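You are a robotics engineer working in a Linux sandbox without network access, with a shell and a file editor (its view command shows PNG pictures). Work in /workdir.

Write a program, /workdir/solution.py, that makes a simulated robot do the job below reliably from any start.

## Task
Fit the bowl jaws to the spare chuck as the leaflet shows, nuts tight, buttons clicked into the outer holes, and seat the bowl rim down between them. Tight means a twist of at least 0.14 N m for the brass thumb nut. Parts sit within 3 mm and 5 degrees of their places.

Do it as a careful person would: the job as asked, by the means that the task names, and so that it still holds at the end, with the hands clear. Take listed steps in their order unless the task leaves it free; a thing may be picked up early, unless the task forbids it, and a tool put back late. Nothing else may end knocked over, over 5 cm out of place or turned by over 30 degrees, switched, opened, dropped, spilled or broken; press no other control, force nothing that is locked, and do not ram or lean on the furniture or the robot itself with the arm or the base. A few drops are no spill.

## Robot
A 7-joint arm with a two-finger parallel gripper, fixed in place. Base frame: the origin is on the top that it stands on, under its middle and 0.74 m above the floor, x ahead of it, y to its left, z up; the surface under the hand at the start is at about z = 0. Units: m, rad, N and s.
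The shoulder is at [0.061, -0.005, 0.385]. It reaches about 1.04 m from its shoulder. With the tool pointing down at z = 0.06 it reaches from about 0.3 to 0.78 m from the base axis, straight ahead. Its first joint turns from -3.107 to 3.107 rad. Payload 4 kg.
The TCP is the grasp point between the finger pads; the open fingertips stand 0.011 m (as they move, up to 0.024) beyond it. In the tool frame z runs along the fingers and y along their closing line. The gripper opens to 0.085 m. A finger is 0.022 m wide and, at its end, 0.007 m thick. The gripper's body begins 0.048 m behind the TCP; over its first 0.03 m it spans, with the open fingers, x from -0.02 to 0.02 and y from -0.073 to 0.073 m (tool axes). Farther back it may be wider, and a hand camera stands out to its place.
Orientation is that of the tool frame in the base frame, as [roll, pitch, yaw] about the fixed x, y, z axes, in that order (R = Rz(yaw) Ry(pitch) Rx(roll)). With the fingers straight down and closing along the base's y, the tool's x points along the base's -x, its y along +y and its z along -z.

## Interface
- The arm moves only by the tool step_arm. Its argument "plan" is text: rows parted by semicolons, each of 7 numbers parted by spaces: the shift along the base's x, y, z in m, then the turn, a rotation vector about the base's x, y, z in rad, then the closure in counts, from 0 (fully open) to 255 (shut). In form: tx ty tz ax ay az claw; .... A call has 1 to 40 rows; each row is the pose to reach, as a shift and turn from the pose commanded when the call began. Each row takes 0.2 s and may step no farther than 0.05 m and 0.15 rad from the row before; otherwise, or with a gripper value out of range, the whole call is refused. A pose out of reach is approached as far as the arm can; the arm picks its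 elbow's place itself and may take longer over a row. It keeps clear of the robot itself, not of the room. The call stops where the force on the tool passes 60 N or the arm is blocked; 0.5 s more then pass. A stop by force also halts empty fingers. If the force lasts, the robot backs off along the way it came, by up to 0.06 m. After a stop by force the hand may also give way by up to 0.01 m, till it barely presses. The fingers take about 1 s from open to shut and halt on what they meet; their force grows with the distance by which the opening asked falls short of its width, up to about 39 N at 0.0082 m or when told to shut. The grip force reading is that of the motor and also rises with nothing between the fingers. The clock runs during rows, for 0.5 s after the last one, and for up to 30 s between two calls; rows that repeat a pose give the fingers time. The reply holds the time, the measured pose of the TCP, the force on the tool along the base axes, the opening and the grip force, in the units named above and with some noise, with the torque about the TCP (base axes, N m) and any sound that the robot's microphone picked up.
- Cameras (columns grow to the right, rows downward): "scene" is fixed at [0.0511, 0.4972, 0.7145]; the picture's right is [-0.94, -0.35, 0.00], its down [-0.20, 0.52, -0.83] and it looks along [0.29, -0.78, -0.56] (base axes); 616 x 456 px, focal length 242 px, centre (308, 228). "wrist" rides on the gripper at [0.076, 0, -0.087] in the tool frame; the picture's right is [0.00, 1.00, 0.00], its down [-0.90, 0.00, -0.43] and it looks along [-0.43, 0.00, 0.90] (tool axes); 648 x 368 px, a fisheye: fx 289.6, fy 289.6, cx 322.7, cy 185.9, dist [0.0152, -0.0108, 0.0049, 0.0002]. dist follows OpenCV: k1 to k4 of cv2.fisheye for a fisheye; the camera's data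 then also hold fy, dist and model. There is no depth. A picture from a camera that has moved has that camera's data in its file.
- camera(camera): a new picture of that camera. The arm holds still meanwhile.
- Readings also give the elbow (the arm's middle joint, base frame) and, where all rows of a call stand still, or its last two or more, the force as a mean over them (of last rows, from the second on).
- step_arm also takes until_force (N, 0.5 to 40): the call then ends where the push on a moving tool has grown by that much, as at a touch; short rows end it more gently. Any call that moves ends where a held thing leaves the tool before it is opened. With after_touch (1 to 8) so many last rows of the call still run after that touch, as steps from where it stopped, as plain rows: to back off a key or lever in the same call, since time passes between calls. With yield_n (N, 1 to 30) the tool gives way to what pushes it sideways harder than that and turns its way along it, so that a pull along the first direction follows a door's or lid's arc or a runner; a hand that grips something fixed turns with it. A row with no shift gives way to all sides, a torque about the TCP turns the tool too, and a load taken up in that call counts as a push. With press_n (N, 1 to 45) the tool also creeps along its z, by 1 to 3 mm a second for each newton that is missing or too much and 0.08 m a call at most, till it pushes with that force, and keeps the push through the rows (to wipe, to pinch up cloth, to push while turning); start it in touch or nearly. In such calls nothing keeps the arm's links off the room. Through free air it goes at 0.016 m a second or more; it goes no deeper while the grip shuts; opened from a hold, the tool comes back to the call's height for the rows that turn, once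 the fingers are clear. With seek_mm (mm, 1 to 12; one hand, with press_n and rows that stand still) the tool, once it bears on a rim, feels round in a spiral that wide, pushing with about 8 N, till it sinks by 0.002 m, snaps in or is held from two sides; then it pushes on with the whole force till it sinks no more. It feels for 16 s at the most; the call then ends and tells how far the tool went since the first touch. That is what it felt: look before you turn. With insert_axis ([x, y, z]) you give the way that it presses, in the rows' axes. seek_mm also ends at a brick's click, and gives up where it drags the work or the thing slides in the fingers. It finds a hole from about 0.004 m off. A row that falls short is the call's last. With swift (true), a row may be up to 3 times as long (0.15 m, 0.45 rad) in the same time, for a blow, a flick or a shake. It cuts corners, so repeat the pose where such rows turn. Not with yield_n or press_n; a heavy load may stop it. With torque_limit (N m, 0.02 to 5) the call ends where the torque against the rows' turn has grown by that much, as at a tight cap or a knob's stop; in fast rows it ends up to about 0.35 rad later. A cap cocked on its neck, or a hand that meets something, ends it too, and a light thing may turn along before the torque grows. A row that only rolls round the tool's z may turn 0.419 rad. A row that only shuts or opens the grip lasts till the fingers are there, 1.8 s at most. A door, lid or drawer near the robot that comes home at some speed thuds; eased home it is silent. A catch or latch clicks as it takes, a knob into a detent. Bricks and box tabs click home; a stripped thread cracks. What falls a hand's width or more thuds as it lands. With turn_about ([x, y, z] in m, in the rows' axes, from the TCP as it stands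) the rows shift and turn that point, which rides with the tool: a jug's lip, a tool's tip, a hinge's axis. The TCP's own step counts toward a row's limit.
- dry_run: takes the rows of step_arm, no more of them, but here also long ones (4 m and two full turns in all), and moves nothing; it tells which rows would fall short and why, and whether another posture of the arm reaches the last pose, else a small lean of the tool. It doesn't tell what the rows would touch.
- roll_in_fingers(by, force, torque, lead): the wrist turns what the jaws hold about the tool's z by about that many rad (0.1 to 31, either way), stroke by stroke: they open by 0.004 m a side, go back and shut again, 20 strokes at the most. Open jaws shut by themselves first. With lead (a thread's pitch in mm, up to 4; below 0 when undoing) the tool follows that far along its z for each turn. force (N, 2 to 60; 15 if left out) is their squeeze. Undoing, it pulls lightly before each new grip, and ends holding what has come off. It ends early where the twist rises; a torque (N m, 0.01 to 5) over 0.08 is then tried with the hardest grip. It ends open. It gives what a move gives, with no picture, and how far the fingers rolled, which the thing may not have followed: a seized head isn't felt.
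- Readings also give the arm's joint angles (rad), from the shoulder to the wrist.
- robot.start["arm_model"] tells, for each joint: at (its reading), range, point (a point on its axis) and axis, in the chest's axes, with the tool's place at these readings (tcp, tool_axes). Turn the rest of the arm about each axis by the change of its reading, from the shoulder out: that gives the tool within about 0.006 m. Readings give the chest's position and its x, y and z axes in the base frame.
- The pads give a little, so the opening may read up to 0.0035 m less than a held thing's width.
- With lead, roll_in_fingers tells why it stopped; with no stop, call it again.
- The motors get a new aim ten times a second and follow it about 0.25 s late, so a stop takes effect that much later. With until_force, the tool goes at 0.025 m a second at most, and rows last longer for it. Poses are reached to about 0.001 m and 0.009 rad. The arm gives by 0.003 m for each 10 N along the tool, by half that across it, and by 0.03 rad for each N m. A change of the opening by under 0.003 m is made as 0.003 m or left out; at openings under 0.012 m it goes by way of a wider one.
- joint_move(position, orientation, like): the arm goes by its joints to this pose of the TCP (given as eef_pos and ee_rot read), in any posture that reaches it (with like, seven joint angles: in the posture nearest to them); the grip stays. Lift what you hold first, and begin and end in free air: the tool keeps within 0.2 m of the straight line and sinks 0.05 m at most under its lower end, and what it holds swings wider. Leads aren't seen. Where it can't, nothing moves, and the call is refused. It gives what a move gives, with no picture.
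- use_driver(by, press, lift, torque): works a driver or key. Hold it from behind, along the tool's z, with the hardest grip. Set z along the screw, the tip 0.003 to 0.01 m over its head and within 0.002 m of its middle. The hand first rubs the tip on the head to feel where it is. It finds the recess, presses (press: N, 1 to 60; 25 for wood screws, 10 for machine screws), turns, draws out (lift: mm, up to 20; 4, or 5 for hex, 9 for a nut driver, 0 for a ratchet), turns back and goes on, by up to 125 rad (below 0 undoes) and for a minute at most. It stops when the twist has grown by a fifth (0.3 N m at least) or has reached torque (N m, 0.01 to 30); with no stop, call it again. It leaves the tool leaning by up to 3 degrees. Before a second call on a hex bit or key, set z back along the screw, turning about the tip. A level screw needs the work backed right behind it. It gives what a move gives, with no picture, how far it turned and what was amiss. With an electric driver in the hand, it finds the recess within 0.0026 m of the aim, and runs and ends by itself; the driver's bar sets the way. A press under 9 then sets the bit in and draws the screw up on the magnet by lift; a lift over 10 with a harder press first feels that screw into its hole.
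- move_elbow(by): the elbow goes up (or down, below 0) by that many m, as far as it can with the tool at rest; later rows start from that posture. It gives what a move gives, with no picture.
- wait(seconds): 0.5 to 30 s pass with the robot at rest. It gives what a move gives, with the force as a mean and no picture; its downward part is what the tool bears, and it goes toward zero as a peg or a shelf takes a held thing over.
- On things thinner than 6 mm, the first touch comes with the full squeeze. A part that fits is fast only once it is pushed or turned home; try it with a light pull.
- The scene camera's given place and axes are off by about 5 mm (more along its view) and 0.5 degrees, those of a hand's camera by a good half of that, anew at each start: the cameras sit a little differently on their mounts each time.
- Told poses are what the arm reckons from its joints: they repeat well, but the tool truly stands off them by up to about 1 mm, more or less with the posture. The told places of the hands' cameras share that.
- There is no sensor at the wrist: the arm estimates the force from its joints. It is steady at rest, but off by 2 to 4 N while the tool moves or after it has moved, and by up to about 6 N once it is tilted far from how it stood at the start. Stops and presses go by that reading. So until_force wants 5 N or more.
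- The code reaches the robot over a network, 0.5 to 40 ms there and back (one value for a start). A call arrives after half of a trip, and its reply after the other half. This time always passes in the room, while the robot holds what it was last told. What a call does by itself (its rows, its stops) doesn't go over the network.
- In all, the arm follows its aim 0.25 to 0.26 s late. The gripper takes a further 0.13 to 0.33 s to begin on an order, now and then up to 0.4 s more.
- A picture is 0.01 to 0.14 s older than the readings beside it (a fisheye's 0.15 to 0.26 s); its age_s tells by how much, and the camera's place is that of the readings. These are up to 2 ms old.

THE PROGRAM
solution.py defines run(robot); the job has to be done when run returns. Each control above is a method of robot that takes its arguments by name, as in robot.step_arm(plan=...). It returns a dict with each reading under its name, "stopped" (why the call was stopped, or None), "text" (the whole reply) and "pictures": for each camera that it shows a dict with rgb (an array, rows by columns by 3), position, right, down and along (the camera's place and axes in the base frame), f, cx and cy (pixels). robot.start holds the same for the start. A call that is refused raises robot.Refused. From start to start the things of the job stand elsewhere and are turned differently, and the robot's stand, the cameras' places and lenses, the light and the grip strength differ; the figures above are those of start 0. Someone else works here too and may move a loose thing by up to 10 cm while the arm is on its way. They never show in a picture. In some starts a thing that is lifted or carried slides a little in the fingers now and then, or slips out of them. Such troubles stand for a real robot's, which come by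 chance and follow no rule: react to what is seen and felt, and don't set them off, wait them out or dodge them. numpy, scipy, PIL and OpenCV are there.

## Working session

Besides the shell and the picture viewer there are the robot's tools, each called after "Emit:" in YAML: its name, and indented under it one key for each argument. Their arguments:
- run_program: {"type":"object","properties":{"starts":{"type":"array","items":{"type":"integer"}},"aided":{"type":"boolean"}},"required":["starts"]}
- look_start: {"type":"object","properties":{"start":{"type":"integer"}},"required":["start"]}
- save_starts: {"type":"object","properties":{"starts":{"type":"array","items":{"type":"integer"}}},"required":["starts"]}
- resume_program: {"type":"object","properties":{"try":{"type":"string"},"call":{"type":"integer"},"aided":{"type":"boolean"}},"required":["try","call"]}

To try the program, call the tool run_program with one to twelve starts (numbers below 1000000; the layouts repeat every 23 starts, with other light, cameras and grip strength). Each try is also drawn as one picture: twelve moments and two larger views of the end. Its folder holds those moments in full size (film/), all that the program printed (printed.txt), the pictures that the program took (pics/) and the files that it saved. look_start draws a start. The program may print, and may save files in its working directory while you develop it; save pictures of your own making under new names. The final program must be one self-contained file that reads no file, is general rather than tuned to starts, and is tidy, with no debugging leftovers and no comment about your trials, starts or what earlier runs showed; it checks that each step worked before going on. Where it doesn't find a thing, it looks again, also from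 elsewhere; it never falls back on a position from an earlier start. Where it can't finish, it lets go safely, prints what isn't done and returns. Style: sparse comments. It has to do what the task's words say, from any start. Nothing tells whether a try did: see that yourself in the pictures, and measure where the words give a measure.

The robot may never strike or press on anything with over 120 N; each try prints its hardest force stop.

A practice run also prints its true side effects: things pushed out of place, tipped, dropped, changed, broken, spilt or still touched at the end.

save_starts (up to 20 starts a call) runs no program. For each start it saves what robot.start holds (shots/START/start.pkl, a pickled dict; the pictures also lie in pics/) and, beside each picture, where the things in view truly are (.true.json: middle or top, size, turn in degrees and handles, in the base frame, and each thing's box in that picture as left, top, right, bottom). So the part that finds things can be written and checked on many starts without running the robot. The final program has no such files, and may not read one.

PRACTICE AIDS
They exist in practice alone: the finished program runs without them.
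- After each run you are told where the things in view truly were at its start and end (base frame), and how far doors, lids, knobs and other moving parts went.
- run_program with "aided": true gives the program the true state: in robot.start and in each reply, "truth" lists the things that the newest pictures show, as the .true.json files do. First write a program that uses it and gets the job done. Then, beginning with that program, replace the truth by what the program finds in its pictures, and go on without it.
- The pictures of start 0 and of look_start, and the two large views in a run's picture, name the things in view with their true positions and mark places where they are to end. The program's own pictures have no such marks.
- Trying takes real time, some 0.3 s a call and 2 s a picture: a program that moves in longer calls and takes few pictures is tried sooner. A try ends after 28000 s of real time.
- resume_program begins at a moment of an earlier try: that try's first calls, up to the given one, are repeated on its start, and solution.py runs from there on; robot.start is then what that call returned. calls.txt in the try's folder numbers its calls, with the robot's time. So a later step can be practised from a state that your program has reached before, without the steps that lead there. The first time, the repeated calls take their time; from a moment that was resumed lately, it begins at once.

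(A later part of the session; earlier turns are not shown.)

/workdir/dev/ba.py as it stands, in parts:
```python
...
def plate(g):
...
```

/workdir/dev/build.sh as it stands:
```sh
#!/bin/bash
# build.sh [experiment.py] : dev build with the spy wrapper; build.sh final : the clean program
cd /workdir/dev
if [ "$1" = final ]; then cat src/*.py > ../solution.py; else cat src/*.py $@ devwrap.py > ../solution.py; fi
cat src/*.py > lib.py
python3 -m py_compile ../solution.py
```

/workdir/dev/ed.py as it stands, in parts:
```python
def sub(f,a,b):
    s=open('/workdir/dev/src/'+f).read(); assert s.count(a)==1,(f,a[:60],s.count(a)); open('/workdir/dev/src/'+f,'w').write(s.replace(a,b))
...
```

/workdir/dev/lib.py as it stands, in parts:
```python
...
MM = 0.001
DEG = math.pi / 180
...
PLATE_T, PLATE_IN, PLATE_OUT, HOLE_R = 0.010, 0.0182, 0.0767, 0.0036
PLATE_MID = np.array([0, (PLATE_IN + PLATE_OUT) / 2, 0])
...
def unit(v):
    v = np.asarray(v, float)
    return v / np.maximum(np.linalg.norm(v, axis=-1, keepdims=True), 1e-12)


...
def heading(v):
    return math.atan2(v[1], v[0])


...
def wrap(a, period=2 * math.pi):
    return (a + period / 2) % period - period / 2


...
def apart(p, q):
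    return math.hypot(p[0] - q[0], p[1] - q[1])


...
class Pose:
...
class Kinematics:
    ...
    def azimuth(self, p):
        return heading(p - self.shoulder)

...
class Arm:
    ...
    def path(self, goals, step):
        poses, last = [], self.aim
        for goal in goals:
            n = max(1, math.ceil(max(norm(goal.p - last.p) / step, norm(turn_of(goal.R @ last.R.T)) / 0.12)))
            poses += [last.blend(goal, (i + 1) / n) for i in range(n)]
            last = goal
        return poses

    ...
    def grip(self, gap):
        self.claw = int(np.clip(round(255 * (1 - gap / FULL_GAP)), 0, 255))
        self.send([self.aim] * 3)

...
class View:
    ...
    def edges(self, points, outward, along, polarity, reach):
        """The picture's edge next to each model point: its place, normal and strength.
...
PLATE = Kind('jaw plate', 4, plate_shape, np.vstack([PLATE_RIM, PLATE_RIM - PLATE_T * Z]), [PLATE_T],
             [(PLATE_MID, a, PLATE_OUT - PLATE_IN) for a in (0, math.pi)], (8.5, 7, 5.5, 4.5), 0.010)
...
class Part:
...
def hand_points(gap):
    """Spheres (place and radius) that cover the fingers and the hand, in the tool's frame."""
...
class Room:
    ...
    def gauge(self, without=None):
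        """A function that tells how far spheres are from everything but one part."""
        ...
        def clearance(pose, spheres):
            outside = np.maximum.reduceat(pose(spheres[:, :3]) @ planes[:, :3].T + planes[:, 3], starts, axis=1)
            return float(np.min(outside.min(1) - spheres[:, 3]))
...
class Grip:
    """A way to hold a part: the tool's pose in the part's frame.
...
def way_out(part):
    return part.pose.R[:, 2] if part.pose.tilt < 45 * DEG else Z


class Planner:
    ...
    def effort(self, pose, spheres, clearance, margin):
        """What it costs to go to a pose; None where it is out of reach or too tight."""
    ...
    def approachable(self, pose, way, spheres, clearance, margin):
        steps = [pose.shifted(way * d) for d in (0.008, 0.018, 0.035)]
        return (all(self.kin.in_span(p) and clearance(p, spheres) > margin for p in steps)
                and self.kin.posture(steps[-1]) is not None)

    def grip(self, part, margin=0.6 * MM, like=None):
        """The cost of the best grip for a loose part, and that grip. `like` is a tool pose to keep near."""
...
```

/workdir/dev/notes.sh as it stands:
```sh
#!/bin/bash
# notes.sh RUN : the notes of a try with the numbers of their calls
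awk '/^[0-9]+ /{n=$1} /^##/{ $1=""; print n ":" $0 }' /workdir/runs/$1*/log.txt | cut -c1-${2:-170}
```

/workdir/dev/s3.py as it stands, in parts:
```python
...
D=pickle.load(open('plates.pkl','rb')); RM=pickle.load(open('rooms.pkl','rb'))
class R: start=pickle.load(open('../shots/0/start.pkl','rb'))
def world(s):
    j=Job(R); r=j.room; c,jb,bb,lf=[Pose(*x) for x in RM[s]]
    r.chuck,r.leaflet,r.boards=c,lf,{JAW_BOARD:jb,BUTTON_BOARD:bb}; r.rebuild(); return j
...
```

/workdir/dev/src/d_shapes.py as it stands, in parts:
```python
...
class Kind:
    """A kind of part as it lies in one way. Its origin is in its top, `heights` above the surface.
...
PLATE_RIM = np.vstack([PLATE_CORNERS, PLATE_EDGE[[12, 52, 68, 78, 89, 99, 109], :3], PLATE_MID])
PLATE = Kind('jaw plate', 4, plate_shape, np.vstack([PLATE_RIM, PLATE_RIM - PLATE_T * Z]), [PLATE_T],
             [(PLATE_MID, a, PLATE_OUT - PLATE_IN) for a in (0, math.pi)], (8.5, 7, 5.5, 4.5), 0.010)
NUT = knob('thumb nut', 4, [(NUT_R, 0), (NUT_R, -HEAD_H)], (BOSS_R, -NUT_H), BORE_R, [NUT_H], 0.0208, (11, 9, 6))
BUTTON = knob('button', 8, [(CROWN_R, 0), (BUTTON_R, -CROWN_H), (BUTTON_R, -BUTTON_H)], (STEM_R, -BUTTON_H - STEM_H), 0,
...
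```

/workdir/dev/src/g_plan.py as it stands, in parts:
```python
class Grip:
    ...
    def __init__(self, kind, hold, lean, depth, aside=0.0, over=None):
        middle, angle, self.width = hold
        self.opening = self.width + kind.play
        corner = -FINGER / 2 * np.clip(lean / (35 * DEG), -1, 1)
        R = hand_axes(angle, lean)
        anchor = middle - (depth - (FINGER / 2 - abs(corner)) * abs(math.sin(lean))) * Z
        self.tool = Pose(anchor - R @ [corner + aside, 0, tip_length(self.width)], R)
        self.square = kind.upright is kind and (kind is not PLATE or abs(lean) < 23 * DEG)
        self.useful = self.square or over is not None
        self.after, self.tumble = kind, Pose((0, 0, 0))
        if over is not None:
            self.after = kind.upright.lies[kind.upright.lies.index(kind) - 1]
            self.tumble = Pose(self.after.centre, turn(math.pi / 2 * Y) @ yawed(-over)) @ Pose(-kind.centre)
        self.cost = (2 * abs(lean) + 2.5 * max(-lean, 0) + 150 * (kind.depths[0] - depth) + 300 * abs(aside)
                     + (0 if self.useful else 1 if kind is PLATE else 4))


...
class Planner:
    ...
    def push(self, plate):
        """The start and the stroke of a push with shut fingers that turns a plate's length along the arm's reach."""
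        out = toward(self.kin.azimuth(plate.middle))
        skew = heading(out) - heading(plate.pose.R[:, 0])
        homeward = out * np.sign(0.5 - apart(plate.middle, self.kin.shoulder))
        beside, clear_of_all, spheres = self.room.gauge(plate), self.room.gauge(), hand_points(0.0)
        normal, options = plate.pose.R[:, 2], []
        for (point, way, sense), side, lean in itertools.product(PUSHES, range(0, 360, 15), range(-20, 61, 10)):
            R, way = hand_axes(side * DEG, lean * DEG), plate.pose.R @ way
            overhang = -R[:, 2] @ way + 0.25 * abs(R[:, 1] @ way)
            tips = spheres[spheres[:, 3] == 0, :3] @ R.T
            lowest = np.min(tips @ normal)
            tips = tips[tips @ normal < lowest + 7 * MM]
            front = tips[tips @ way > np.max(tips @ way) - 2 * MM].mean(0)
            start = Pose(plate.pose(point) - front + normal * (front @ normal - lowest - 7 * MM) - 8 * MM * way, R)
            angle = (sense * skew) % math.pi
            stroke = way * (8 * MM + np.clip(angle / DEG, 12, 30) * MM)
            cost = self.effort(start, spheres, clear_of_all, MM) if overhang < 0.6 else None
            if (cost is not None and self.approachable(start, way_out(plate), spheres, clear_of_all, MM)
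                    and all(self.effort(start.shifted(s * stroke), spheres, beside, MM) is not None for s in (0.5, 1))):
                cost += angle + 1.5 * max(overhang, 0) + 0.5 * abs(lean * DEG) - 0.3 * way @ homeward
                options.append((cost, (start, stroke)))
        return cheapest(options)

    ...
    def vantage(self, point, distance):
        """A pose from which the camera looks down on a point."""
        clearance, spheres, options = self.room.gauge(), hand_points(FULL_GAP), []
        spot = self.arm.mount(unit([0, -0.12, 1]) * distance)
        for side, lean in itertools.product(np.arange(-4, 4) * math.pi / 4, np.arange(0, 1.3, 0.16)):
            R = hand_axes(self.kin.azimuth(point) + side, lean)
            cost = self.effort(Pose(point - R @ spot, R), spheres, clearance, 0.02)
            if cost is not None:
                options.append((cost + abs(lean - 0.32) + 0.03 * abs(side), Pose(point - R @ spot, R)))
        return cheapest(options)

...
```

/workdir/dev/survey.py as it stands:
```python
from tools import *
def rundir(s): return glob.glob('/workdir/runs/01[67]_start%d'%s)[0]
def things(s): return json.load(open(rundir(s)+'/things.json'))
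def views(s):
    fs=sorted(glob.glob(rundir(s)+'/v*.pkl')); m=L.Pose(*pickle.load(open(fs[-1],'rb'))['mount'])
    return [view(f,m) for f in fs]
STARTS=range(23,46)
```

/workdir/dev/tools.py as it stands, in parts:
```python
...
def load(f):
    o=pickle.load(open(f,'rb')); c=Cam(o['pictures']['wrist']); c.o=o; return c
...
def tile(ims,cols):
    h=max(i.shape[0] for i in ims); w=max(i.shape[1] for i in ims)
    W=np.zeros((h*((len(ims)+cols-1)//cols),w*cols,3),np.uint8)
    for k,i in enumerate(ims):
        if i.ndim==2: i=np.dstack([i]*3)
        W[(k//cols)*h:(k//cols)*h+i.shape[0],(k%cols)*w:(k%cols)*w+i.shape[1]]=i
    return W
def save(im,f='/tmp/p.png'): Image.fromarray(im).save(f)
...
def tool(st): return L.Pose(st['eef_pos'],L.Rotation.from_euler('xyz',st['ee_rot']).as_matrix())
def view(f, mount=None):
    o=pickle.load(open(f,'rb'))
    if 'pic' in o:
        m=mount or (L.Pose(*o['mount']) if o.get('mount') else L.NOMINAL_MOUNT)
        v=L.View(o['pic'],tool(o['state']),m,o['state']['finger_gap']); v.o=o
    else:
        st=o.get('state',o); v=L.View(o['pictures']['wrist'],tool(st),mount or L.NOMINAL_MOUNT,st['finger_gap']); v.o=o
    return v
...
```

```bash
cd /workdir/dev; ./notes.sh 024_start74 200 | head -70; cat devwrap.py; cat tools.py; cat ex11.py ex12.py
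```

```text
21: cal 0.928 [0.5005 0.0737 0. ]
27: found [4, 4, 8, 1] True
34: located jaw plate [ 0.229 -0.2336 0.0254] 16.9677 -140.1991
34: grip 0.0585 0.0 0.0 True
45: feel 0.92 172 [ 0.1993 -0.217 4.8412] [-0.2338 1.2482 0.0747] 0.0588
45: sight 0.84 201 [ 0.0074 -0.3625]
45: offer [ 0.1362 -0.3656 -17.0779]
48: feel 0.94 173 [ 0.1959 -0.009 -0.2431] [-0.0791 -0.0316 -0.0337] 0.0588
48: sight 0.82 186 [0.0261 0.0292]
48: offer [ 0.3709 -0.1286 0.1836]
50: lower 0.5152 [ 1. -0.9 0.8]
54: sight 0.63 298 [ 0.2233 -0.203 ]
54: confirm 0.90 0.93 201 [-0.0998 0.02 0. ] 0.8341
63: located jaw plate [ 0.3759 -0.0254 0.0282] 0.2071 -144.6503
63: grip 0.0585 0.0 0.0 True
73: feel 0.95 171 [-0.079 0.014 0.5928] [ 0.0716 -0.1274 0.0456] 0.0588
73: sight 0.97 201 [-0.027 0.5002]
73: offer [ -0.2516 0.9546 -21.6258]
76: feel 0.91 171 [-0.03 0.0098 0.0239] [-0.1792 0.0237 0.0235] 0.0588
76: sight 0.92 207 [-0.0274 0.1026]
76: offer [-0.1633 0.2184 0.1977]
78: lower 0.3029 [0.6 1.3 3.8]
82: sight 0.73 323 [ 0.0145 -0.0765]
82: confirm 0.93 0.95 200 [ 0.2967 -0.0861 0. ] 0.2874
91: located jaw plate [ 0.4093 -0.1122 0.0286] 0.1672 -160.2427
91: grip 0.0585 0.0 0.0 True
96: Trying again: the jaw plate slipped out of the fingers.
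103: search [2]
110: grip 0.0585 0.0 0.0 True
120: feel 0.94 172 [ 0.0697 0.0734 -0.0697] [ 0.1493 -0.5796 0.0727] 0.0588
120: sight 0.92 250 [-0.0391 -0.2793]
120: offer [ -0.1426 -0.4382 -21.9751]
123: feel 0.93 171 [-0.0498 -0.0146 0.0434] [-0.2147 0.1391 -0.0533] 0.0588
123: sight 0.92 237 [-0.1466 -0.0823]
123: offer [ 0.3966 -0.187 0.1696]
125: lower 0.4287 [ 1.7 1.2 -0.1]
129: sight 0.76 374 [-0.0057 0.1806]
129: confirm 0.93 0.94 201 [-0.3973 0.0638 0. ] 0.2331
136: located jaw plate [ 0.179 -0.0776 0.0251] 28.3315 -104.5419
136: nudge [-34.0787 -16.233 -4.3739] [-0.433 -0.25 -0.866]
146: search [1]
153: located jaw plate [ 0.1497 -0.0884 0.0221] 21.4708 -105.5201
153: nudge [-34.9434 -14.3851 -4.0034] [-0.483 -0.1294 -0.866 ]
163: search [0]
166: search [1]
170: Trying again: a jaw plate is not where it was.
177: search [0]
180: search [1]
184: Trying again: a jaw plate is not where it was.
191: search [0]
194: search [1]
198: Trying again: a jaw plate is not where it was.
205: search [0]
208: search [1]
212: Trying again: a jaw plate is not where it was.
219: search [0]
222: search [1]
226: Trying again: a jaw plate is not where it was.
233: search [0]
236: search [1]
240: Trying again: a jaw plate is not where it was.
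247: search [0]
250: search [1]
254: Trying again: a jaw plate is not where it was.
261: search [0]
264: search [1]
268: Trying again: a jaw plate is not where it was.
275: search [0]
278: search [1]
282: Trying again: a jaw plate is not where it was.


import pickle as _pickle
_run = run


class _Spy:
    def __init__(self, robot):
        self._r, self.start, self.Refused, self._n, self._k = robot, robot.start, robot.Refused, 0, 0
        self._last = robot.start
        self._log = open('log.txt', 'w')
        _pickle.dump({k: v for k, v in robot.start.items() if k != 'pictures'}, open('start.pkl', 'wb'))

    def __getattr__(self, name):
        def call(**kw):
            self._k += 1
            o = getattr(self._r, name)(**kw)
            short = {k: v for k, v in kw.items() if k != 'plan'}
            if 'plan' in kw:
                rows = kw['plan'].split(';')
                short['rows'] = (len(rows), rows[-1])
            if name == 'camera':
                pic = o['pictures'][kw['camera']]
                _pickle.dump(dict(pic=pic, state={k: v for k, v in self._last.items() if k not in ('pictures', 'truth')}, truth=o.get('truth'),
                                  mount=(_ARM[0].mount.p, _ARM[0].mount.R) if _ARM else None, world=_world()), open('v%04d_%s.pkl' % (self._k, kw['camera']), 'wb'))
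                self.truth = o.get('truth')
                self._log.write('%d camera %s\n' % (self._k, kw['camera']))
            else:
                if 'eef_pos' in o:
                    self._last = o
                text = ' | '.join(l for l in o['text'].split('\n') if not l.startswith(('chest', 'elbow', 'joints allow', 'truth')))
                self._log.write('%d %s %s\n     -> %s\n' % (self._k, name, short, text))
            self._log.flush()
            return o
        return call


def _name(k):
    return k.name + "'" * k.upright.lies.index(k)


def _world():
    if not _JOB:
        return None
    j = _JOB[0]; r = j.room; P = lambda p: None if p is None else (p.p, p.R)
    return dict(chuck=P(r.chuck), leaflet=P(r.leaflet), boards={k: P(v) for k, v in r.boards.items()}, pegs=r.pegs,
                loose=[(_name(p.kind), P(p.pose)) for p in r.loose], fitted=[(p.kind.name, P(p.pose)) for p in r.fitted],
                held=P(j.held), kind=j.kind and _name(j.kind), grip=j.grip and GRIPS[j.kind].index(j.grip))


_JOB = []
_jinit = Hand.__init__


def _jinit2(self, robot):
    _jinit(self, robot)
    _JOB[:] = [self]


Hand.__init__ = _jinit2
_ARM = []
_init = Arm.__init__


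def _init2(self, robot):
    _init(self, robot)
    _ARM[:] = [self]


Arm.__init__ = _init2


def run(robot):
    import builtins
    spy = _Spy(robot)
    _print = builtins.print

    def both(*a, **k):
        _print('[%d]' % spy._k, *a, **k)
        _print('##', *a, file=spy._log)
    globals()['print'] = both

    def note(*a):
        _print('##', *[round(float(x), 4) if isinstance(x, (float, np.floating)) else x.round(4) if isinstance(x, np.ndarray) else x for x in a], file=spy._log)
    globals()['note'] = note
    np.set_printoptions(precision=4, suppress=True, linewidth=200)
    _run(spy)
import sys,pickle,glob,json
sys.path.insert(0,'/workdir/dev')
from base import *
from PIL import Image
def load(f):
    o=pickle.load(open(f,'rb')); c=Cam(o['pictures']['wrist']); c.o=o; return c
def rect(c,ctr,z,half,res,yaw=0):
    n=int(2*half/res); g=(np.arange(n)-n/2+.5)*res
    X,Y=np.meshgrid(g,-g)
    P=np.stack([X,Y,0*X],-1)@rz(yaw).T+[ctr[0],ctr[1],z]
    uv=c.project(P).astype(np.float32)
    return cv2.remap(c.rgb,uv[...,0],uv[...,1],cv2.INTER_CUBIC)
def grid(im,half,res,step=0.01):
    im=im.copy(); n=im.shape[0]
    for k in range(-int(half/step),int(half/step)+1):
        i=int(round(n/2-.5+k*step/res))
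        if 0<=i<n:
            col=np.array([255,0,0]) if k==0 else np.array([0,255,255])
            im[i,:]=im[i,:]*.6+col*.4; im[:,i]=im[:,i]*.6+col*.4
    return im
def tile(ims,cols):
    h=max(i.shape[0] for i in ims); w=max(i.shape[1] for i in ims)
    W=np.zeros((h*((len(ims)+cols-1)//cols),w*cols,3),np.uint8)
    for k,i in enumerate(ims):
        if i.ndim==2: i=np.dstack([i]*3)
        W[(k//cols)*h:(k//cols)*h+i.shape[0],(k%cols)*w:(k%cols)*w+i.shape[1]]=i
    return W
def save(im,f='/tmp/p.png'): Image.fromarray(im).save(f)
import importlib, lib as L
def tool(st): return L.Pose(st['eef_pos'],L.Rotation.from_euler('xyz',st['ee_rot']).as_matrix())
def view(f, mount=None):
    o=pickle.load(open(f,'rb'))
    if 'pic' in o:
        m=mount or (L.Pose(*o['mount']) if o.get('mount') else L.NOMINAL_MOUNT)
        v=L.View(o['pic'],tool(o['state']),m,o['state']['finger_gap']); v.o=o
    else:
        st=o.get('state',o); v=L.View(o['pictures']['wrist'],tool(st),mount or L.NOMINAL_MOUNT,st['finger_gap']); v.o=o
    return v
def draw(v,items,s=1,im=None):
    im=cv2.resize(v.rgb,None,fx=s,fy=s,interpolation=cv2.INTER_CUBIC) if im is None else im
    for shape,pose in items:
        rows=shape(pose.inv()(v.eye.p)); uv=v.project(pose(rows[:,:3]))
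        for p,k in zip(uv,v.sees(uv)):
            q=np.round((p+.5)*s-.5).astype(int)
            if 0<=q[0]<im.shape[1] and 0<=q[1]<im.shape[0]: im[q[1],q[0]]=(255,0,0) if k else (0,0,255)
    return im
np.set_printoptions(precision=4, suppress=True, linewidth=200)

def job_at(v,start):
    class R: pass
    R.start=start; j=L.Job(R); w=v.o['world']; P=lambda p: None if p is None else L.Pose(*p); K={k.name+"'"*i:l for k in L.KINDS for i,l in enumerate(k.lies)}
    j.arm.read(v.o['state']); j.arm.mount=L.Pose(*v.o['mount']); r=j.room
    r.chuck,r.leaflet,r.pegs=P(w['chuck']),P(w['leaflet']),w['pegs']; r.boards={k:P(b) for k,b in w['boards'].items()}
    r.loose=[L.Part(K[n],P(p)) for n,p in w['loose']]; r.fitted=[L.Part(K[n],P(p)) for n,p in w['fitted']]; r.rebuild()
    j.held=P(w['held']); j.kind=K.get(w['kind']); j.grip=None if w['grip'] is None else L.GRIPS[j.kind][min(w['grip'],len(L.GRIPS[j.kind])-1)]
    return j
L.note=lambda *a: print(*[x.round(3) if isinstance(x,np.ndarray) else x for x in a])
def at(run,n):
    import glob
    r=glob.glob('/workdir/runs/%s*'%run)[0]; v=view(r+'/v%04d_wrist.pkl'%n)
    return v,job_at(v,pickle.load(open(r+'/start.pkl','rb')))


def run(robot):
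    job = Job(robot); job.find_work(); arm, room = job.arm, job.room
    rng = np.random.default_rng(int(abs(room.chuck.p[1]) * 1e5))
    for kind, n in ((NUT, 4), (BUTTON, 6)):
        for i in range(n):
            try:
                job.pick(kind)
                start = arm.aim.p
                goal = at_height(room.chuck.p, 0.15)
                d = goal - start
                d[:2] *= max(0, 1 - 0.11 / norm(d[:2]))
                rows = int(norm(d) / 0.025) + 1
                k = rng.integers(0, max(rows - 1, 1))
                plan = '; '.join('%.4f %.4f %.4f 0 0 0 %d' % (*(d * (j + 1) / rows), 255 if j < k else 140) for j in range(rows))
                arm.claw = 140; job.held = None
                arm.read(robot.step_arm(plan=plan)); arm.pause(3)
                note('drop', kind.name, start, arm.pose.p, k, rows)
            except Setback as why:
                note('setback', why); job.held = None; arm.grip(0.05); job.recover()
    robot.camera(camera='scene')
    truth = {}
    arm.grip(FULL_GAP)
    for c in [b.p for b in room.boards.values()] + [room.chuck.p]:
        if job.view_of(c, 0.32):
            for t in robot.truth:
                truth[tuple(np.round(t['centre'], 2))] = t
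    odd = [t for t in truth.values() if ('nut' in t['name'] or 'rubber' in t['name']) and (t['tilt'] > 3 or abs(t['centre'][2] - 0.0235) > 0.003)]
    print([(t['name'][-3:], t['tilt'], t['centre'][2]) for t in odd])
    arm.grip(0.055)
    for t in odd:
        c = np.array(t['centre'])
        if c[2] < 0:
            continue
        for h, side in ((0.09, 0), (0.045, 0), (0.045, rng.uniform(-2, 2))):
            pose = job.planner.spanned(Pose(c + (h + 0.012) * Z, hand_axes(arm.kin.azimuth(c) + side, rng.uniform(0, 0.3))))
            if job.planner.effort(pose, hand_points(0.055), room.gauge(), 0.005) is not None:
                try:
                    job.travel(pose); job.look()
                except (Setback, Failed):
                    pass


def _do(self):
    self.persist(3, self.find_work)
    for _ in range(4):
        self.persist(16, self.advance, PLATE, JAW_BOARD, self.fit_plate)


Job.do = _do
```

```bash
cd /workdir/dev; ls /workdir/runs/024_start74; cat > /tmp/a.py <<'E'
import sys; sys.path.insert(0,'/workdir/dev')
from tools import *
import glob
fs=sorted(glob.glob('/workdir/runs/024_start74/v0*_wrist.pkl'))
print([f[-14:-10] for f in fs])
sel=[f for f in fs if 130<=int(f[-14:-10])<=172]
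ims=[]
for f in sel:
    v=view(f); im=v.rgb.copy(); cv2.putText(im,f[-14:-10],(5,20),0,.7,(255,0,0),2); ims.append(im)
save(tile(ims,3))
E
python3 /tmp/a.py
```

```text
calls.txt
film
film.png
log.txt
pics
printed.txt
solution.py
start.pkl
v0002_wrist.pkl
v0006_wrist.pkl
v0009_wrist.pkl
v0012_wrist.pkl
v0015_wrist.pkl
v0018_wrist.pkl
v0021_wrist.pkl
v0024_wrist.pkl
v0027_wrist.pkl
v0031_wrist.pkl
v0034_wrist.pkl
v0045_wrist.pkl
v0048_wrist.pkl
v0054_wrist.pkl
v0060_wrist.pkl
v0063_wrist.pkl
v0073_wrist.pkl
v0076_wrist.pkl
v0082_wrist.pkl
v0088_wrist.pkl
v0091_wrist.pkl
v0103_wrist.pkl
v0107_wrist.pkl
v0110_wrist.pkl
v0120_wrist.pkl
v0123_wrist.pkl
v0129_wrist.pkl
v0133_wrist.pkl
v0136_wrist.pkl
v0146_wrist.pkl
v0150_wrist.pkl
v0153_wrist.pkl
v0163_wrist.pkl
v0166_wrist.pkl
v0170_wrist.pkl
v0177_wrist.pkl
v0180_wrist.pkl
v0184_wrist.pkl
v0191_wrist.pkl
v0194_wrist.pkl
v0198_wrist.pkl
v0205_wrist.pkl
v0208_wrist.pkl
v0212_wrist.pkl
v0219_wrist.pkl
v0222_wrist.pkl
v0226_wrist.pkl
v0233_wrist.pkl
v0236_wrist.pkl
v0240_wrist.pkl
v0247_wrist.pkl
v0250_wrist.pkl
v0254_wrist.pkl
v0261_wrist.pkl
v0264_wrist.pkl
v0268_wrist.pkl
v0275_wrist.pkl
v0278_wrist.pkl
v0282_wrist.pkl
v0289_wrist.pkl
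v0292_wrist.pkl
v0296_wrist.pkl
v0303_wrist.pkl
v0306_wrist.pkl
v0310_wrist.pkl
v0317_wrist.pkl
v0320_wrist.pkl
v0324_wrist.pkl
v0331_wrist.pkl
v0334_wrist.pkl
v0338_wrist.pkl
v0345_wrist.pkl
v0348_wrist.pkl
v0352_wrist.pkl
['0002', '0006', '0009', '0012', '0015', '0018', '0021', '0024', '0027', '0031', '0034', '0045', '0048', '0054', '0060', '0063', '0073', '0076', '0082', '0088', '0091', '0103', '0107', '0110', '0120', '0123', '0129', '0133', '0136', '0146', '0150', '0153', '0163', '0166', '0170', '0177', '0180', '0184', '0191', '0194', '0198', '0205', '0208', '0212', '0219', '0222', '0226', '0233', '0236', '0240', '0247', '0250', '0254', '0261', '0264', '0268', '0275', '0278', '0282', '0289', '0292', '0296', '0303', '0306', '0310', '0317', '0320', '0324', '0331', '0334', '0338', '0345', '0348', '0352']
```

View /tmp/p.png

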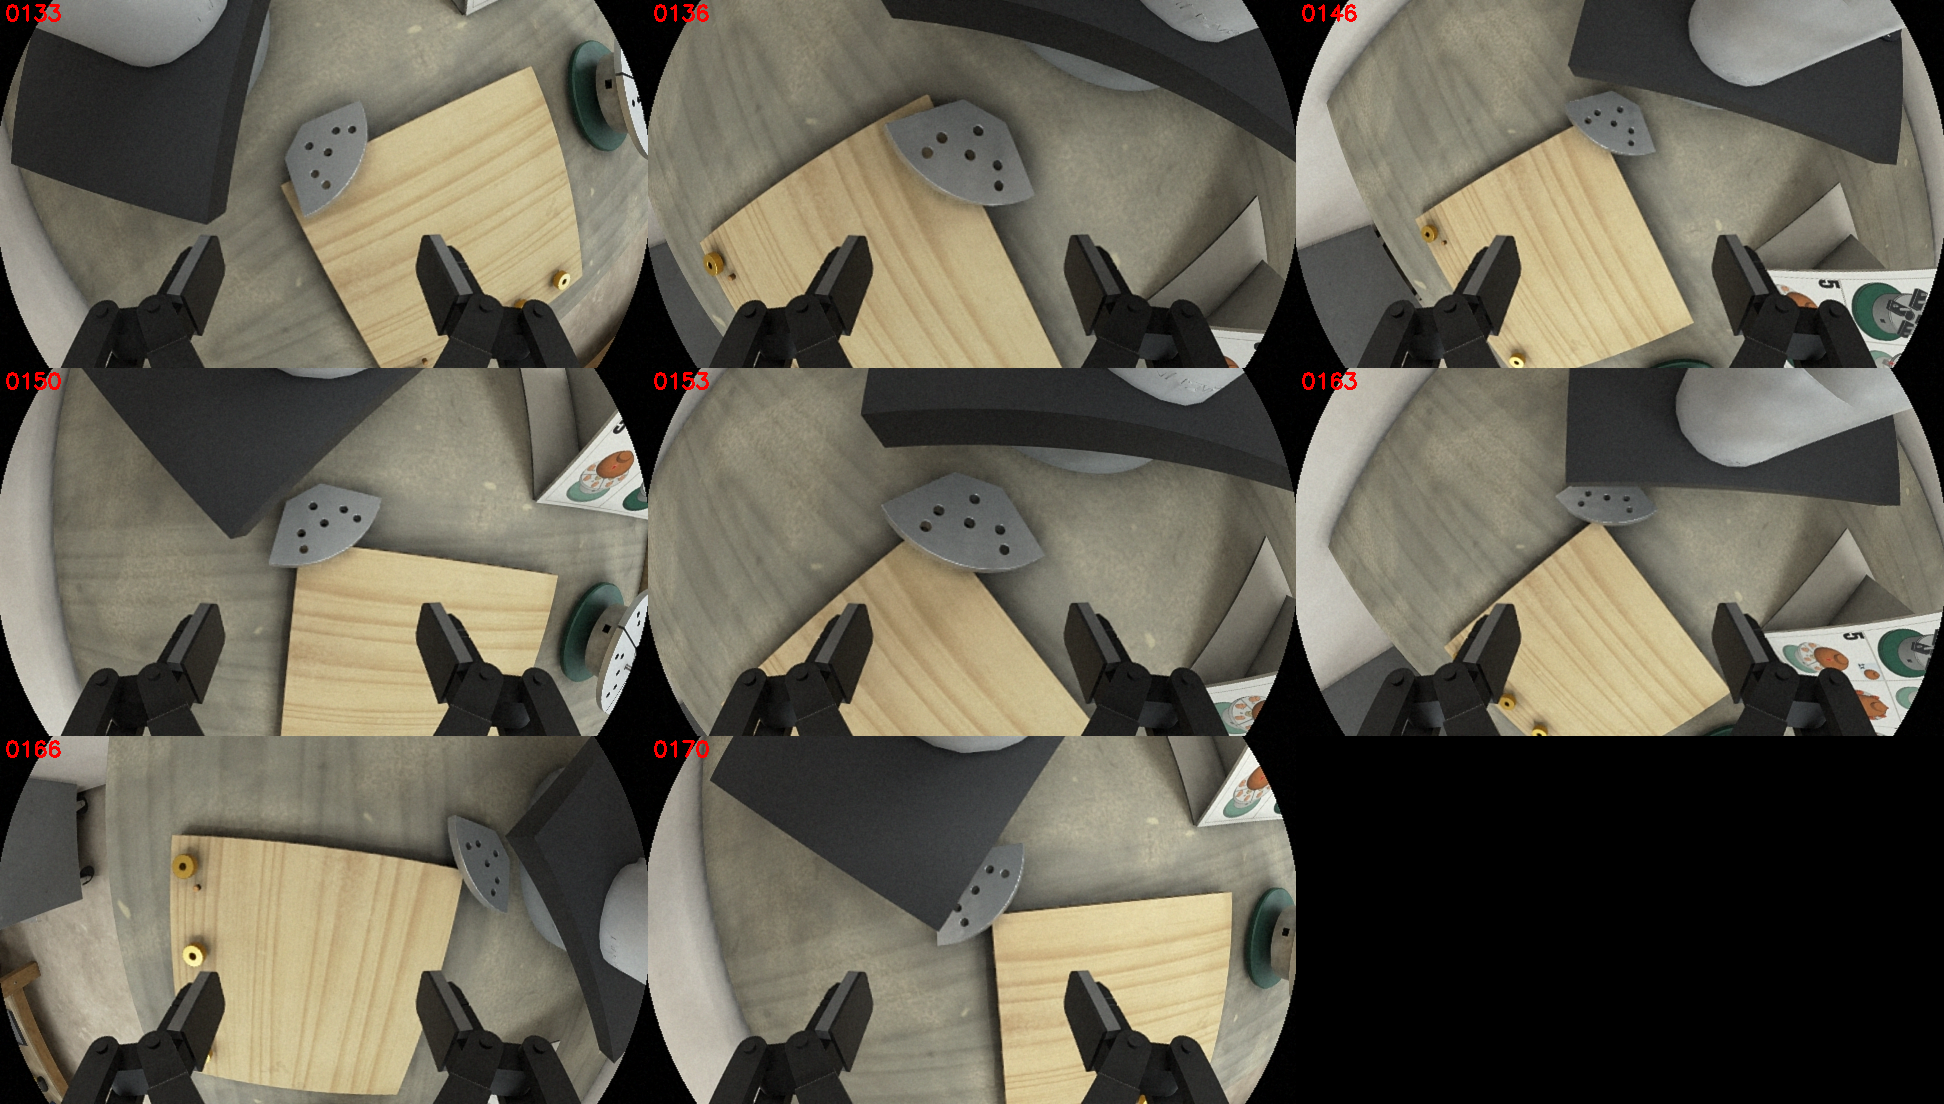

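```bash
cd /workdir/dev; cat s3.py s5.py; cat ed.py; python3 - <<'E'
import json,glob
for s in (5,28,51,74):
    for f in glob.glob('/workdir/shots/%d/pics/*scene*.true.json'%s)+glob.glob('/workdir/shots/%d/*scene*.true.json'%s):
        t=json.load(open(f)); 
        t=t if isinstance(t,list) else t.get('things',t)
        print(s,[(x['name'],x.get('centre'),x.get('tilt')) for x in t if 'jaw' in x['name']])
E
tail -30 /workdir/runs/024_start74/printed.txt | cut -c1-200
```

```text
from survey import *
from lib import *
import lib
D=pickle.load(open('plates.pkl','rb')); RM=pickle.load(open('rooms.pkl','rb'))
class R: start=pickle.load(open('../shots/0/start.pkl','rb'))
def world(s):
    j=Job(R); r=j.room; c,jb,bb,lf=[Pose(*x) for x in RM[s]]
    r.chuck,r.leaflet,r.boards=c,lf,{JAW_BOARD:jb,BUTTON_BOARD:bb}; r.rebuild(); return j
if __name__=='__main__':
  for s in STARTS:
    j=world(s); kin=j.arm.kin; cl=j.room.gauge()
    for p,Rm,tilt in D[s]:
        P=Pose(p,Rm); m=P(PLATE_MID); az=kin.azimuth(m); loc=yawed(az).T
        def best(yaws,rolls):
            out=[]
            for yw,rl,flip,lean,depth in itertools.product(yaws,rolls,(0,math.pi),range(-30,66,5),(8.5,7,5.5,4.5)):
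                g=Grip(PLATE,(PLATE_MID,flip+yw*DEG,0.0585+abs(yw)*0.00035),lean*DEG,depth*MM)
                T=Pose(PLATE_MID-depth*MM*Z)@Pose((0,0,0),turn(rl*DEG*toward(flip+yw*DEG)))@Pose(depth*MM*Z-PLATE_MID)@g.tool
                pose=P@T
                if depth-30*abs(rl)*DEG<3.5 or not kin.in_span(pose) or not kin.in_span(pose.shifted(0.02*P.R[:,2])): continue
                out.append((abs(yw)*.1+abs(rl)*.3+g.cost,yw,rl,lean,depth,pose,g))
            for o in sorted(out,key=lambda o:o[0]):
                if j.planner.effort(o[5],np.vstack([hand_points(o[6].opening),hand_points(o[6].width)]),cl,0.6*MM) is not None: return o[1:5]
        if best([0],[0]): continue
        print(s%23,'r %.2f'%apart(m,kin.shoulder),'tilt',tilt,'n(rad,tan)',(loc@Rm[:,2])[:2].round(2),'y hd %d'%(wrap(heading(Rm[:,1])-az)/DEG),'low',(P(np.vstack([PLATE_CORNERS,[0,PLATE_OUT,0]])-PLATE_T*Z)[:,2]*1000).round(0),
           'yaw:',best(range(-40,41,5),[0]),'roll:',best([0],range(-9,10,3)),'both',best(range(-20,21,10),range(-6,7,3)))
from s3 import *
import time
print({k.name+str(k.upright.lies.index(k)):len(v) for k,v in GRIPS.items()})
for s in STARTS:
    j=world(s); j.room.loose=[Part(PLATE,Pose(p,R)) for p,R,t in D[s]]
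    for part in j.room.loose:
        c,g=j.planner.grip(part)
        if g and g.square: continue
        t0=time.time()
        if g:
            j.room.loose,keep=[],j.room.loose
            pk=j.planner.parking(g,g.tool.inv()); j.room.loose=keep
            print(s%23,'lean %.0f'%(math.acos(-g.tool.R[2,2])/DEG),'park',pk and pk[0].middle,'%.1fs'%(time.time()-t0)); continue
        pu=j.planner.push(part); az=j.arm.kin.azimuth(part.middle)
        print(s%23,'push',pu and (part.pose.inv()(pu[0]([0,0,.024])).round(3),(pu[1]@yawed(az)*1000).round(0),(pu[0].R[:,2]@yawed(az)).round(2)),'skew %.0f'%(wrap(az-heading(part.pose.R[:,0]),math.pi)/DEG),'%.1fs'%(time.time()-t0))
def sub(f,a,b):
    s=open('/workdir/dev/src/'+f).read(); assert s.count(a)==1,(f,a[:60],s.count(a)); open('/workdir/dev/src/'+f,'w').write(s.replace(a,b))
def between(f,a,b,new):
    """replaces from the start of a up to the start of b (b None: the end)"""
    s=open('/workdir/dev/src/'+f).read(); assert s.count(a)==1,(f,a,s.count(a)); i=s.index(a); j=len(s) if b is None else s.index(b,i+1)
    open('/workdir/dev/src/'+f,'w').write(s[:i]+new+s[j:])
5 [('jaw plate', [0.23, -0.233, 0.02], 17), ('jaw plate', [0.409, -0.112, 0.023], 0), ('jaw plate', [0.18, -0.08, 0.02], 29), ('jaw plate', [0.376, -0.025, 0.023], 0)]
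28 [('jaw plate', [0.23, -0.233, 0.02], 17), ('jaw plate', [0.409, -0.112, 0.023], 0), ('jaw plate', [0.18, -0.08, 0.02], 29), ('jaw plate', [0.376, -0.025, 0.023], 0)]
[96] Trying again: the jaw plate slipped out of the fingers.
[170] Trying again: a jaw plate is not where it was.
[184] Trying again: a jaw plate is not where it was.
[198] Trying again: a jaw plate is not where it was.
[212] Trying again: a jaw plate is not where it was.
[226] Trying again: a jaw plate is not where it was.
[240] Trying again: a jaw plate is not where it was.
[254] Trying again: a jaw plate is not where it was.
[268] Trying again: a jaw plate is not where it was.
[282] Trying again: a jaw plate is not where it was.
[296] Trying again: a jaw plate is not where it was.
[310] Trying again: a jaw plate is not where it was.
[324] Trying again: a jaw plate is not where it was.
[338] Trying again: a jaw plate is not where it was.
[352] Trying again: a jaw plate is not where it was.
[355] Stopped: a jaw plate is not where it was. Not fitted: 1 x jaw plate, 4 x thumb nut, 8 x button, 1 x bowl.
```

```bash
cd /workdir/dev; ./build.sh; cat > s6.py <<'E'
from s3 import *
def hold(phi,L):
    s=np.sign(phi); a=abs(phi)
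    n=np.array([-s*math.sin(a),math.cos(a),0]); t=np.array([s*math.cos(a),math.sin(a),0])
    inner=n@[s*0.0163,PLATE_IN,0]; outer=math.sqrt(PLATE_OUT**2-max(L-0.011,0)**2)
    return L*t+n*(inner+outer)/2, phi, outer-inner
for s in STARTS:
    j=world(s); kin=j.arm.kin; j.room.loose=[Part(PLATE,Pose(p,R)) for p,R,t in D[s]]
    for part,(_,_,tilt) in zip(j.room.loose,D[s]):
        c,g=j.planner.grip(part)
        if g and g.square: continue
        cl=j.room.gauge(part); m=part.middle; az=kin.azimuth(m); P=part.pose
        res=[]
        for phi,L in ((0,0),(25,0.022),(-25,0.022),(45,0.033),(-45,0.033)):
            h=hold(phi*DEG,L) if phi else (PLATE_MID,0,0.0585)
            gs=sorted([Grip(PLATE,(h[0],h[1]+f,h[2]),lean*DEG,d*MM) for f in (0,math.pi) for lean in range(-30,66,5) for d in (8.5,7,5.5,4.5)],key=lambda g:g.cost)
            for g in gs:
                pose=P@g.tool; wide=hand_points(g.opening)
                if j.planner.effort(pose,np.vstack([wide,hand_points(g.width)]),cl,0.6*MM) is not None and j.planner.approachable(pose,way_out(part),wide,cl,0.6*MM):
                    res.append((phi,round(math.acos(-g.tool.R[2,2])/DEG*np.sign(g.tool.R[2,0]if 0 else 1)),round(g.cost,2))); break
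        print(s%23,'r %.2f'%apart(m,kin.shoulder),'tilt',tilt,'y hd %d'%(wrap(heading(P.R[:,1])-az)/DEG),res)
E
time python3 s6.py
```

```text
0 r 0.79 tilt 29 y hd 126 [(-25, 45, np.float64(2.57)), (-45, 45, np.float64(2.57))]
5 r 0.14 tilt 29 y hd 25 [(-45, 55, np.float64(3.37))]
9 r 0.84 tilt 23 y hd -134 [(25, 55, np.float64(2.92)), (45, 50, np.float64(2.75))]
12 r 0.83 tilt 15 y hd -99 [(0, 35, np.float64(2.22)), (25, 40, np.float64(2.4)), (-25, 45, np.float64(2.57)), (45, 50, np.float64(2.75))]
13 r 0.80 tilt 0 y hd -33 [(0, 35, np.float64(2.22)), (-25, 20, np.float64(0.7)), (-45, 15, np.float64(0.52))]
15 r 0.78 tilt 30 y hd -55 [(-25, 40, np.float64(2.62)), (-45, 40, np.float64(2.4))]
17 r 0.80 tilt 37 y hd -24 [(-45, 60, np.float64(3.09))]
19 r 0.71 tilt 20 y hd -122 [(0, 25, np.float64(1.87)), (25, 20, np.float64(0.7)), (-25, 40, np.float64(2.4)), (45, 25, np.float64(1.87))]
20 r 0.82 tilt 21 y hd 160 [(-45, 50, np.float64(2.75))]
22 r 0.77 tilt 34 y hd -73 [(-25, 35, np.float64(2.45)), (-45, 35, np.float64(2.22))]
real	0m2.616s
user	0m2.697s
sys	0m0.062s
```

```bash
cd /workdir/dev; python3 - <<'E'
from ed import *
sub('d_shapes.py',"""PLATE = Kind('jaw plate', 4, plate_shape, np.vstack([PLATE_RIM, PLATE_RIM - PLATE_T * Z]), [PLATE_T],
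             [(PLATE_MID, a, PLATE_OUT - PLATE_IN) for a in (0, math.pi)], (8.5, 7, 5.5, 4.5), 0.010)
""","""# A plate is pinched between its arc and either its inner edge or one of its slanting edges.
PLATE_HOLDS = [(PLATE_MID, 0, PLATE_OUT - PLATE_IN)]
PLATE_HOLDS += [(np.array([-s * 0.003, 0.0497, 0]), s * math.pi / 4, 0.072) for s in (-1, 1)]
PLATE = Kind('jaw plate', 4, plate_shape, np.vstack([PLATE_RIM, PLATE_RIM - PLATE_T * Z]), [PLATE_T],
             [(middle, a + b, width) for middle, a, width in PLATE_HOLDS for b in (0, math.pi)],
             (8.5, 7, 5.5, 4.5), 0.010)
""")
sub('g_plan.py',"(kind is not PLATE or abs(lean) < 23 * DEG)","(kind is not PLATE or (abs(lean) < 23 * DEG and middle is PLATE_MID))")
sub('g_plan.py',"""            cost = self.effort(start, spheres, clear_of_all, MM) if overhang < 0.6 else None
""","""            usable = overhang < 0.6 and (way @ out > -0.3 or apart(plate.middle, self.kin.shoulder) > 0.25)
            cost = self.effort(start, spheres, clear_of_all, MM) if usable else None
""")
sub('g_plan.py',"""            cost = self.effort(Pose(point - R @ spot, R), spheres, clearance, 0.02)
            if cost is not None:
                options.append((cost + abs(lean - 0.32) + 0.03 * abs(side), Pose(point - R @ spot, R)))
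""","""            pose = Pose(point - R @ spot, R)
            cost = self.effort(pose, spheres, clearance, 0.02)
            if cost is not None:
                hidden = max(-clearance(pose, sight), 0)
                options.append((cost + abs(lean - 0.32) + 0.03 * abs(side) + 30 * hidden, pose))
""")
sub('g_plan.py',"""        spot = self.arm.mount(unit([0, -0.12, 1]) * distance)
""","""        spot = self.arm.mount(unit([0, -0.12, 1]) * distance)
        sight = np.c_[np.linspace(self.arm.mount.p, spot, 12)[:-4], np.full(8, 0.03)]
""")
E
./build.sh; python3 s5.py; python3 -c "
import math,numpy as np
a=math.pi/4;L=.033
n=np.array([-math.sin(a),math.cos(a)]);t=np.array([math.cos(a),math.sin(a)]);i=n@[.0163,.0182];o=math.sqrt(.0767**2-.023**2);print(L*t+n*(i+o)/2,o-i)"
```

```text
{'jaw plate0': 480, 'thumb nut0': 1176, 'thumb nut1': 188, 'thumb nut2': 1344, 'button0': 816, 'button1': 188, 'button2': 1344, 'bowl0': 816}
0 lean 45 park [ 0.6259 -0.2055  0.028 ] 0.2s
5 lean 55 park [ 0.4378 -0.138   0.028 ] 0.2s
9 lean 50 park [0.4013 0.0056 0.028 ] 0.2s
12 lean 35 park [ 0.5859 -0.2481  0.028 ] 0.2s
13 lean 15 park [0.396  0.0097 0.028 ] 0.2s
15 lean 40 park [ 0.6    -0.2328  0.028 ] 0.2s
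17 lean 60 park [ 0.604  -0.2224  0.028 ] 0.2s
19 lean 25 park [ 0.5784 -0.1636  0.028 ] 0.2s
20 lean 50 park [ 0.6198 -0.2098  0.028 ] 0.2s
22 lean 35 park [ 0.6322 -0.1935  0.028 ] 0.2s
[-0.00301008  0.04967912] 0.07182677796801508
```

Emit:
run_program:
  starts: [97,109]
  aided: true

```text
start 97: the program ran to its end; ended at 2169 s after 848 calls; force stops 0; side effects: none; picture: runs/025_start97/film.png
truly, at the start (base frame, m): spare chuck middle [0.501, 0.074, 0.051], turned -123.0 degrees; jaw plate middle [0.23, -0.233, 0.02], turned -140.0 degrees; jaw plate middle [0.409, -0.112, 0.023], turned -160.0 degrees; jaw plate middle [0.18, -0.08, 0.02], turned -104.0 degrees; jaw plate middle [0.376, -0.026, 0.023], turned -145.0 degrees; turned bowl middle [0.628, 0.278, 0.046], turned 37.0 degrees; brass thumb nut middle [0.316, -0.286, 0.025], turned -105.0 degrees; rubber button middle [0.663, 0.105, 0.022], turned 37.0 degrees; rubber button middle [0.703, 0.134, 0.022], turned 37.0 degrees; brass thumb nut middle [0.372, -0.229, 0.025], turned 38.0 degrees; rubber button middle [0.743, 0.164, 0.022], turned 37.0 degrees; rubber button middle [0.783, 0.194, 0.022], turned 37.0 degrees; brass thumb nut middle [0.42, -0.192, 0.025], turned 38.0 degrees; rubber button middle [0.633, 0.145, 0.022], turned 37.0 degrees; rubber button middle [0.673, 0.175, 0.022], turned 37.0 degrees; brass thumb nut middle [0.467, -0.155, 0.025], turned 38.0 degrees
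truly, at the end (base frame, m): spare chuck middle [0.501, 0.074, 0.051], turned -123.0 degrees; jaw plate middle [0.461, 0.1, 0.085], turned 57.0 degrees; jaw plate middle [0.541, 0.048, 0.085], turned -123.0 degrees; jaw plate middle [0.527, 0.113, 0.085], turned -33.0 degrees; jaw plate middle [0.475, 0.034, 0.085], turned 147.0 degrees; turned bowl middle [0.501, 0.074, 0.118], turned -8.0 degrees; rubber button middle [0.513, 0.137, 0.093], turned 21.0 degrees; rubber button middle [0.465, 0.128, 0.094], turned -8.0 degrees; rubber button middle [0.437, 0.086, 0.094], turned -22.0 degrees; rubber button middle [0.448, 0.037, 0.093], turned 22.0 degrees; rubber button middle [0.555, 0.11, 0.094], turned 21.0 degrees; rubber button middle [0.538, 0.02, 0.094], turned -8.0 degrees; rubber button middle [0.489, 0.01, 0.094], turned -24.0 degrees; rubber button middle [0.565, 0.062, 0.094], turned 22.0 degrees; bowl jaws leaflet middle [0.367, 0.302, 0.133], turned 45.0 degrees; button board middle [0.663, 0.23, 0.009], turned 37.0 degrees
[66] Trying again: a jaw plate is not where it was.
[141] Trying again: the fingers did not take the jaw plate.
[162] Trying again: the jaw plate slipped out of the fingers.
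[183] Trying again: the jaw plate slipped out of the fingers.
[206] Trying again: the jaw plate slipped out of the fingers.
[845] The jaws are fitted and the bowl is seated.

start 109: the program ran to its end; ended at 2138 s after 892 calls; force stops 0; side effects: none; picture: runs/025_start109/film.png
truly, at the start (base frame, m): spare chuck middle [0.544, -0.037, 0.051], turned 138.0 degrees; jaw plate middle [0.781, -0.348, 0.022], turned -138.0 degrees; jaw plate middle [0.66, -0.178, 0.023], turned 134.0 degrees; jaw plate middle [0.637, -0.385, 0.018], turned -7.0 degrees; jaw plate middle [0.588, -0.248, 0.023], turned 134.0 degrees; turned bowl middle [0.29, 0.058, 0.046], turned 132.0 degrees; brass thumb nut middle [0.805, -0.232, 0.025], turned -101.0 degrees; rubber button middle [0.459, 0.109, 0.022], turned 132.0 degrees; rubber button middle [0.425, 0.146, 0.022], turned 132.0 degrees; brass thumb nut middle [0.786, -0.193, 0.025], turned 134.0 degrees; rubber button middle [0.392, 0.183, 0.022], turned 132.0 degrees; rubber button middle [0.359, 0.22, 0.022], turned 132.0 degrees; brass thumb nut middle [0.745, -0.149, 0.025], turned 134.0 degrees; rubber button middle [0.422, 0.075, 0.022], turned 132.0 degrees; rubber button middle [0.388, 0.113, 0.022], turned 132.0 degrees; brass thumb nut middle [0.703, -0.106, 0.025], turned 134.0 degrees
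truly, at the end (base frame, m): spare chuck middle [0.544, -0.037, 0.051], turned 138.0 degrees; jaw plate middle [0.51, -0.006, 0.085], turned -132.0 degrees; jaw plate middle [0.58, -0.069, 0.085], turned -132.0 degrees; jaw plate middle [0.576, -0.003, 0.085], turned -42.0 degrees; jaw plate middle [0.513, -0.073, 0.085], turned 138.0 degrees; turned bowl middle [0.545, -0.037, 0.118], turned 117.0 degrees; rubber button middle [0.517, 0.021, 0.093], turned 131.0 degrees; rubber button middle [0.483, -0.016, 0.093], turned 130.0 degrees; rubber button middle [0.606, -0.059, 0.093], turned 132.0 degrees; rubber button middle [0.566, 0.023, 0.094], turned 132.0 degrees; rubber button middle [0.603, -0.01, 0.094], turned 131.0 degrees; rubber button middle [0.486, -0.066, 0.094], turned 132.0 degrees; rubber button middle [0.523, -0.099, 0.094], turned 131.0 degrees; rubber button middle [0.573, -0.096, 0.094], turned 147.0 degrees; jaw board middle [0.689, -0.229, 0.013], turned 132.0 degrees; button board middle [0.334, 0.098, 0.009], turned 132.0 degrees
[139] Trying again: the fingers did not take the jaw plate.
[161] Trying again: the fingers did not take the jaw plate.
[183] Trying again: the fingers did not take the jaw plate.
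[204] Trying again: the fingers did not take the jaw plate.
[224] Trying again: the fingers did not take the jaw plate.
[889] The jaws are fitted and the bowl is seated.
```

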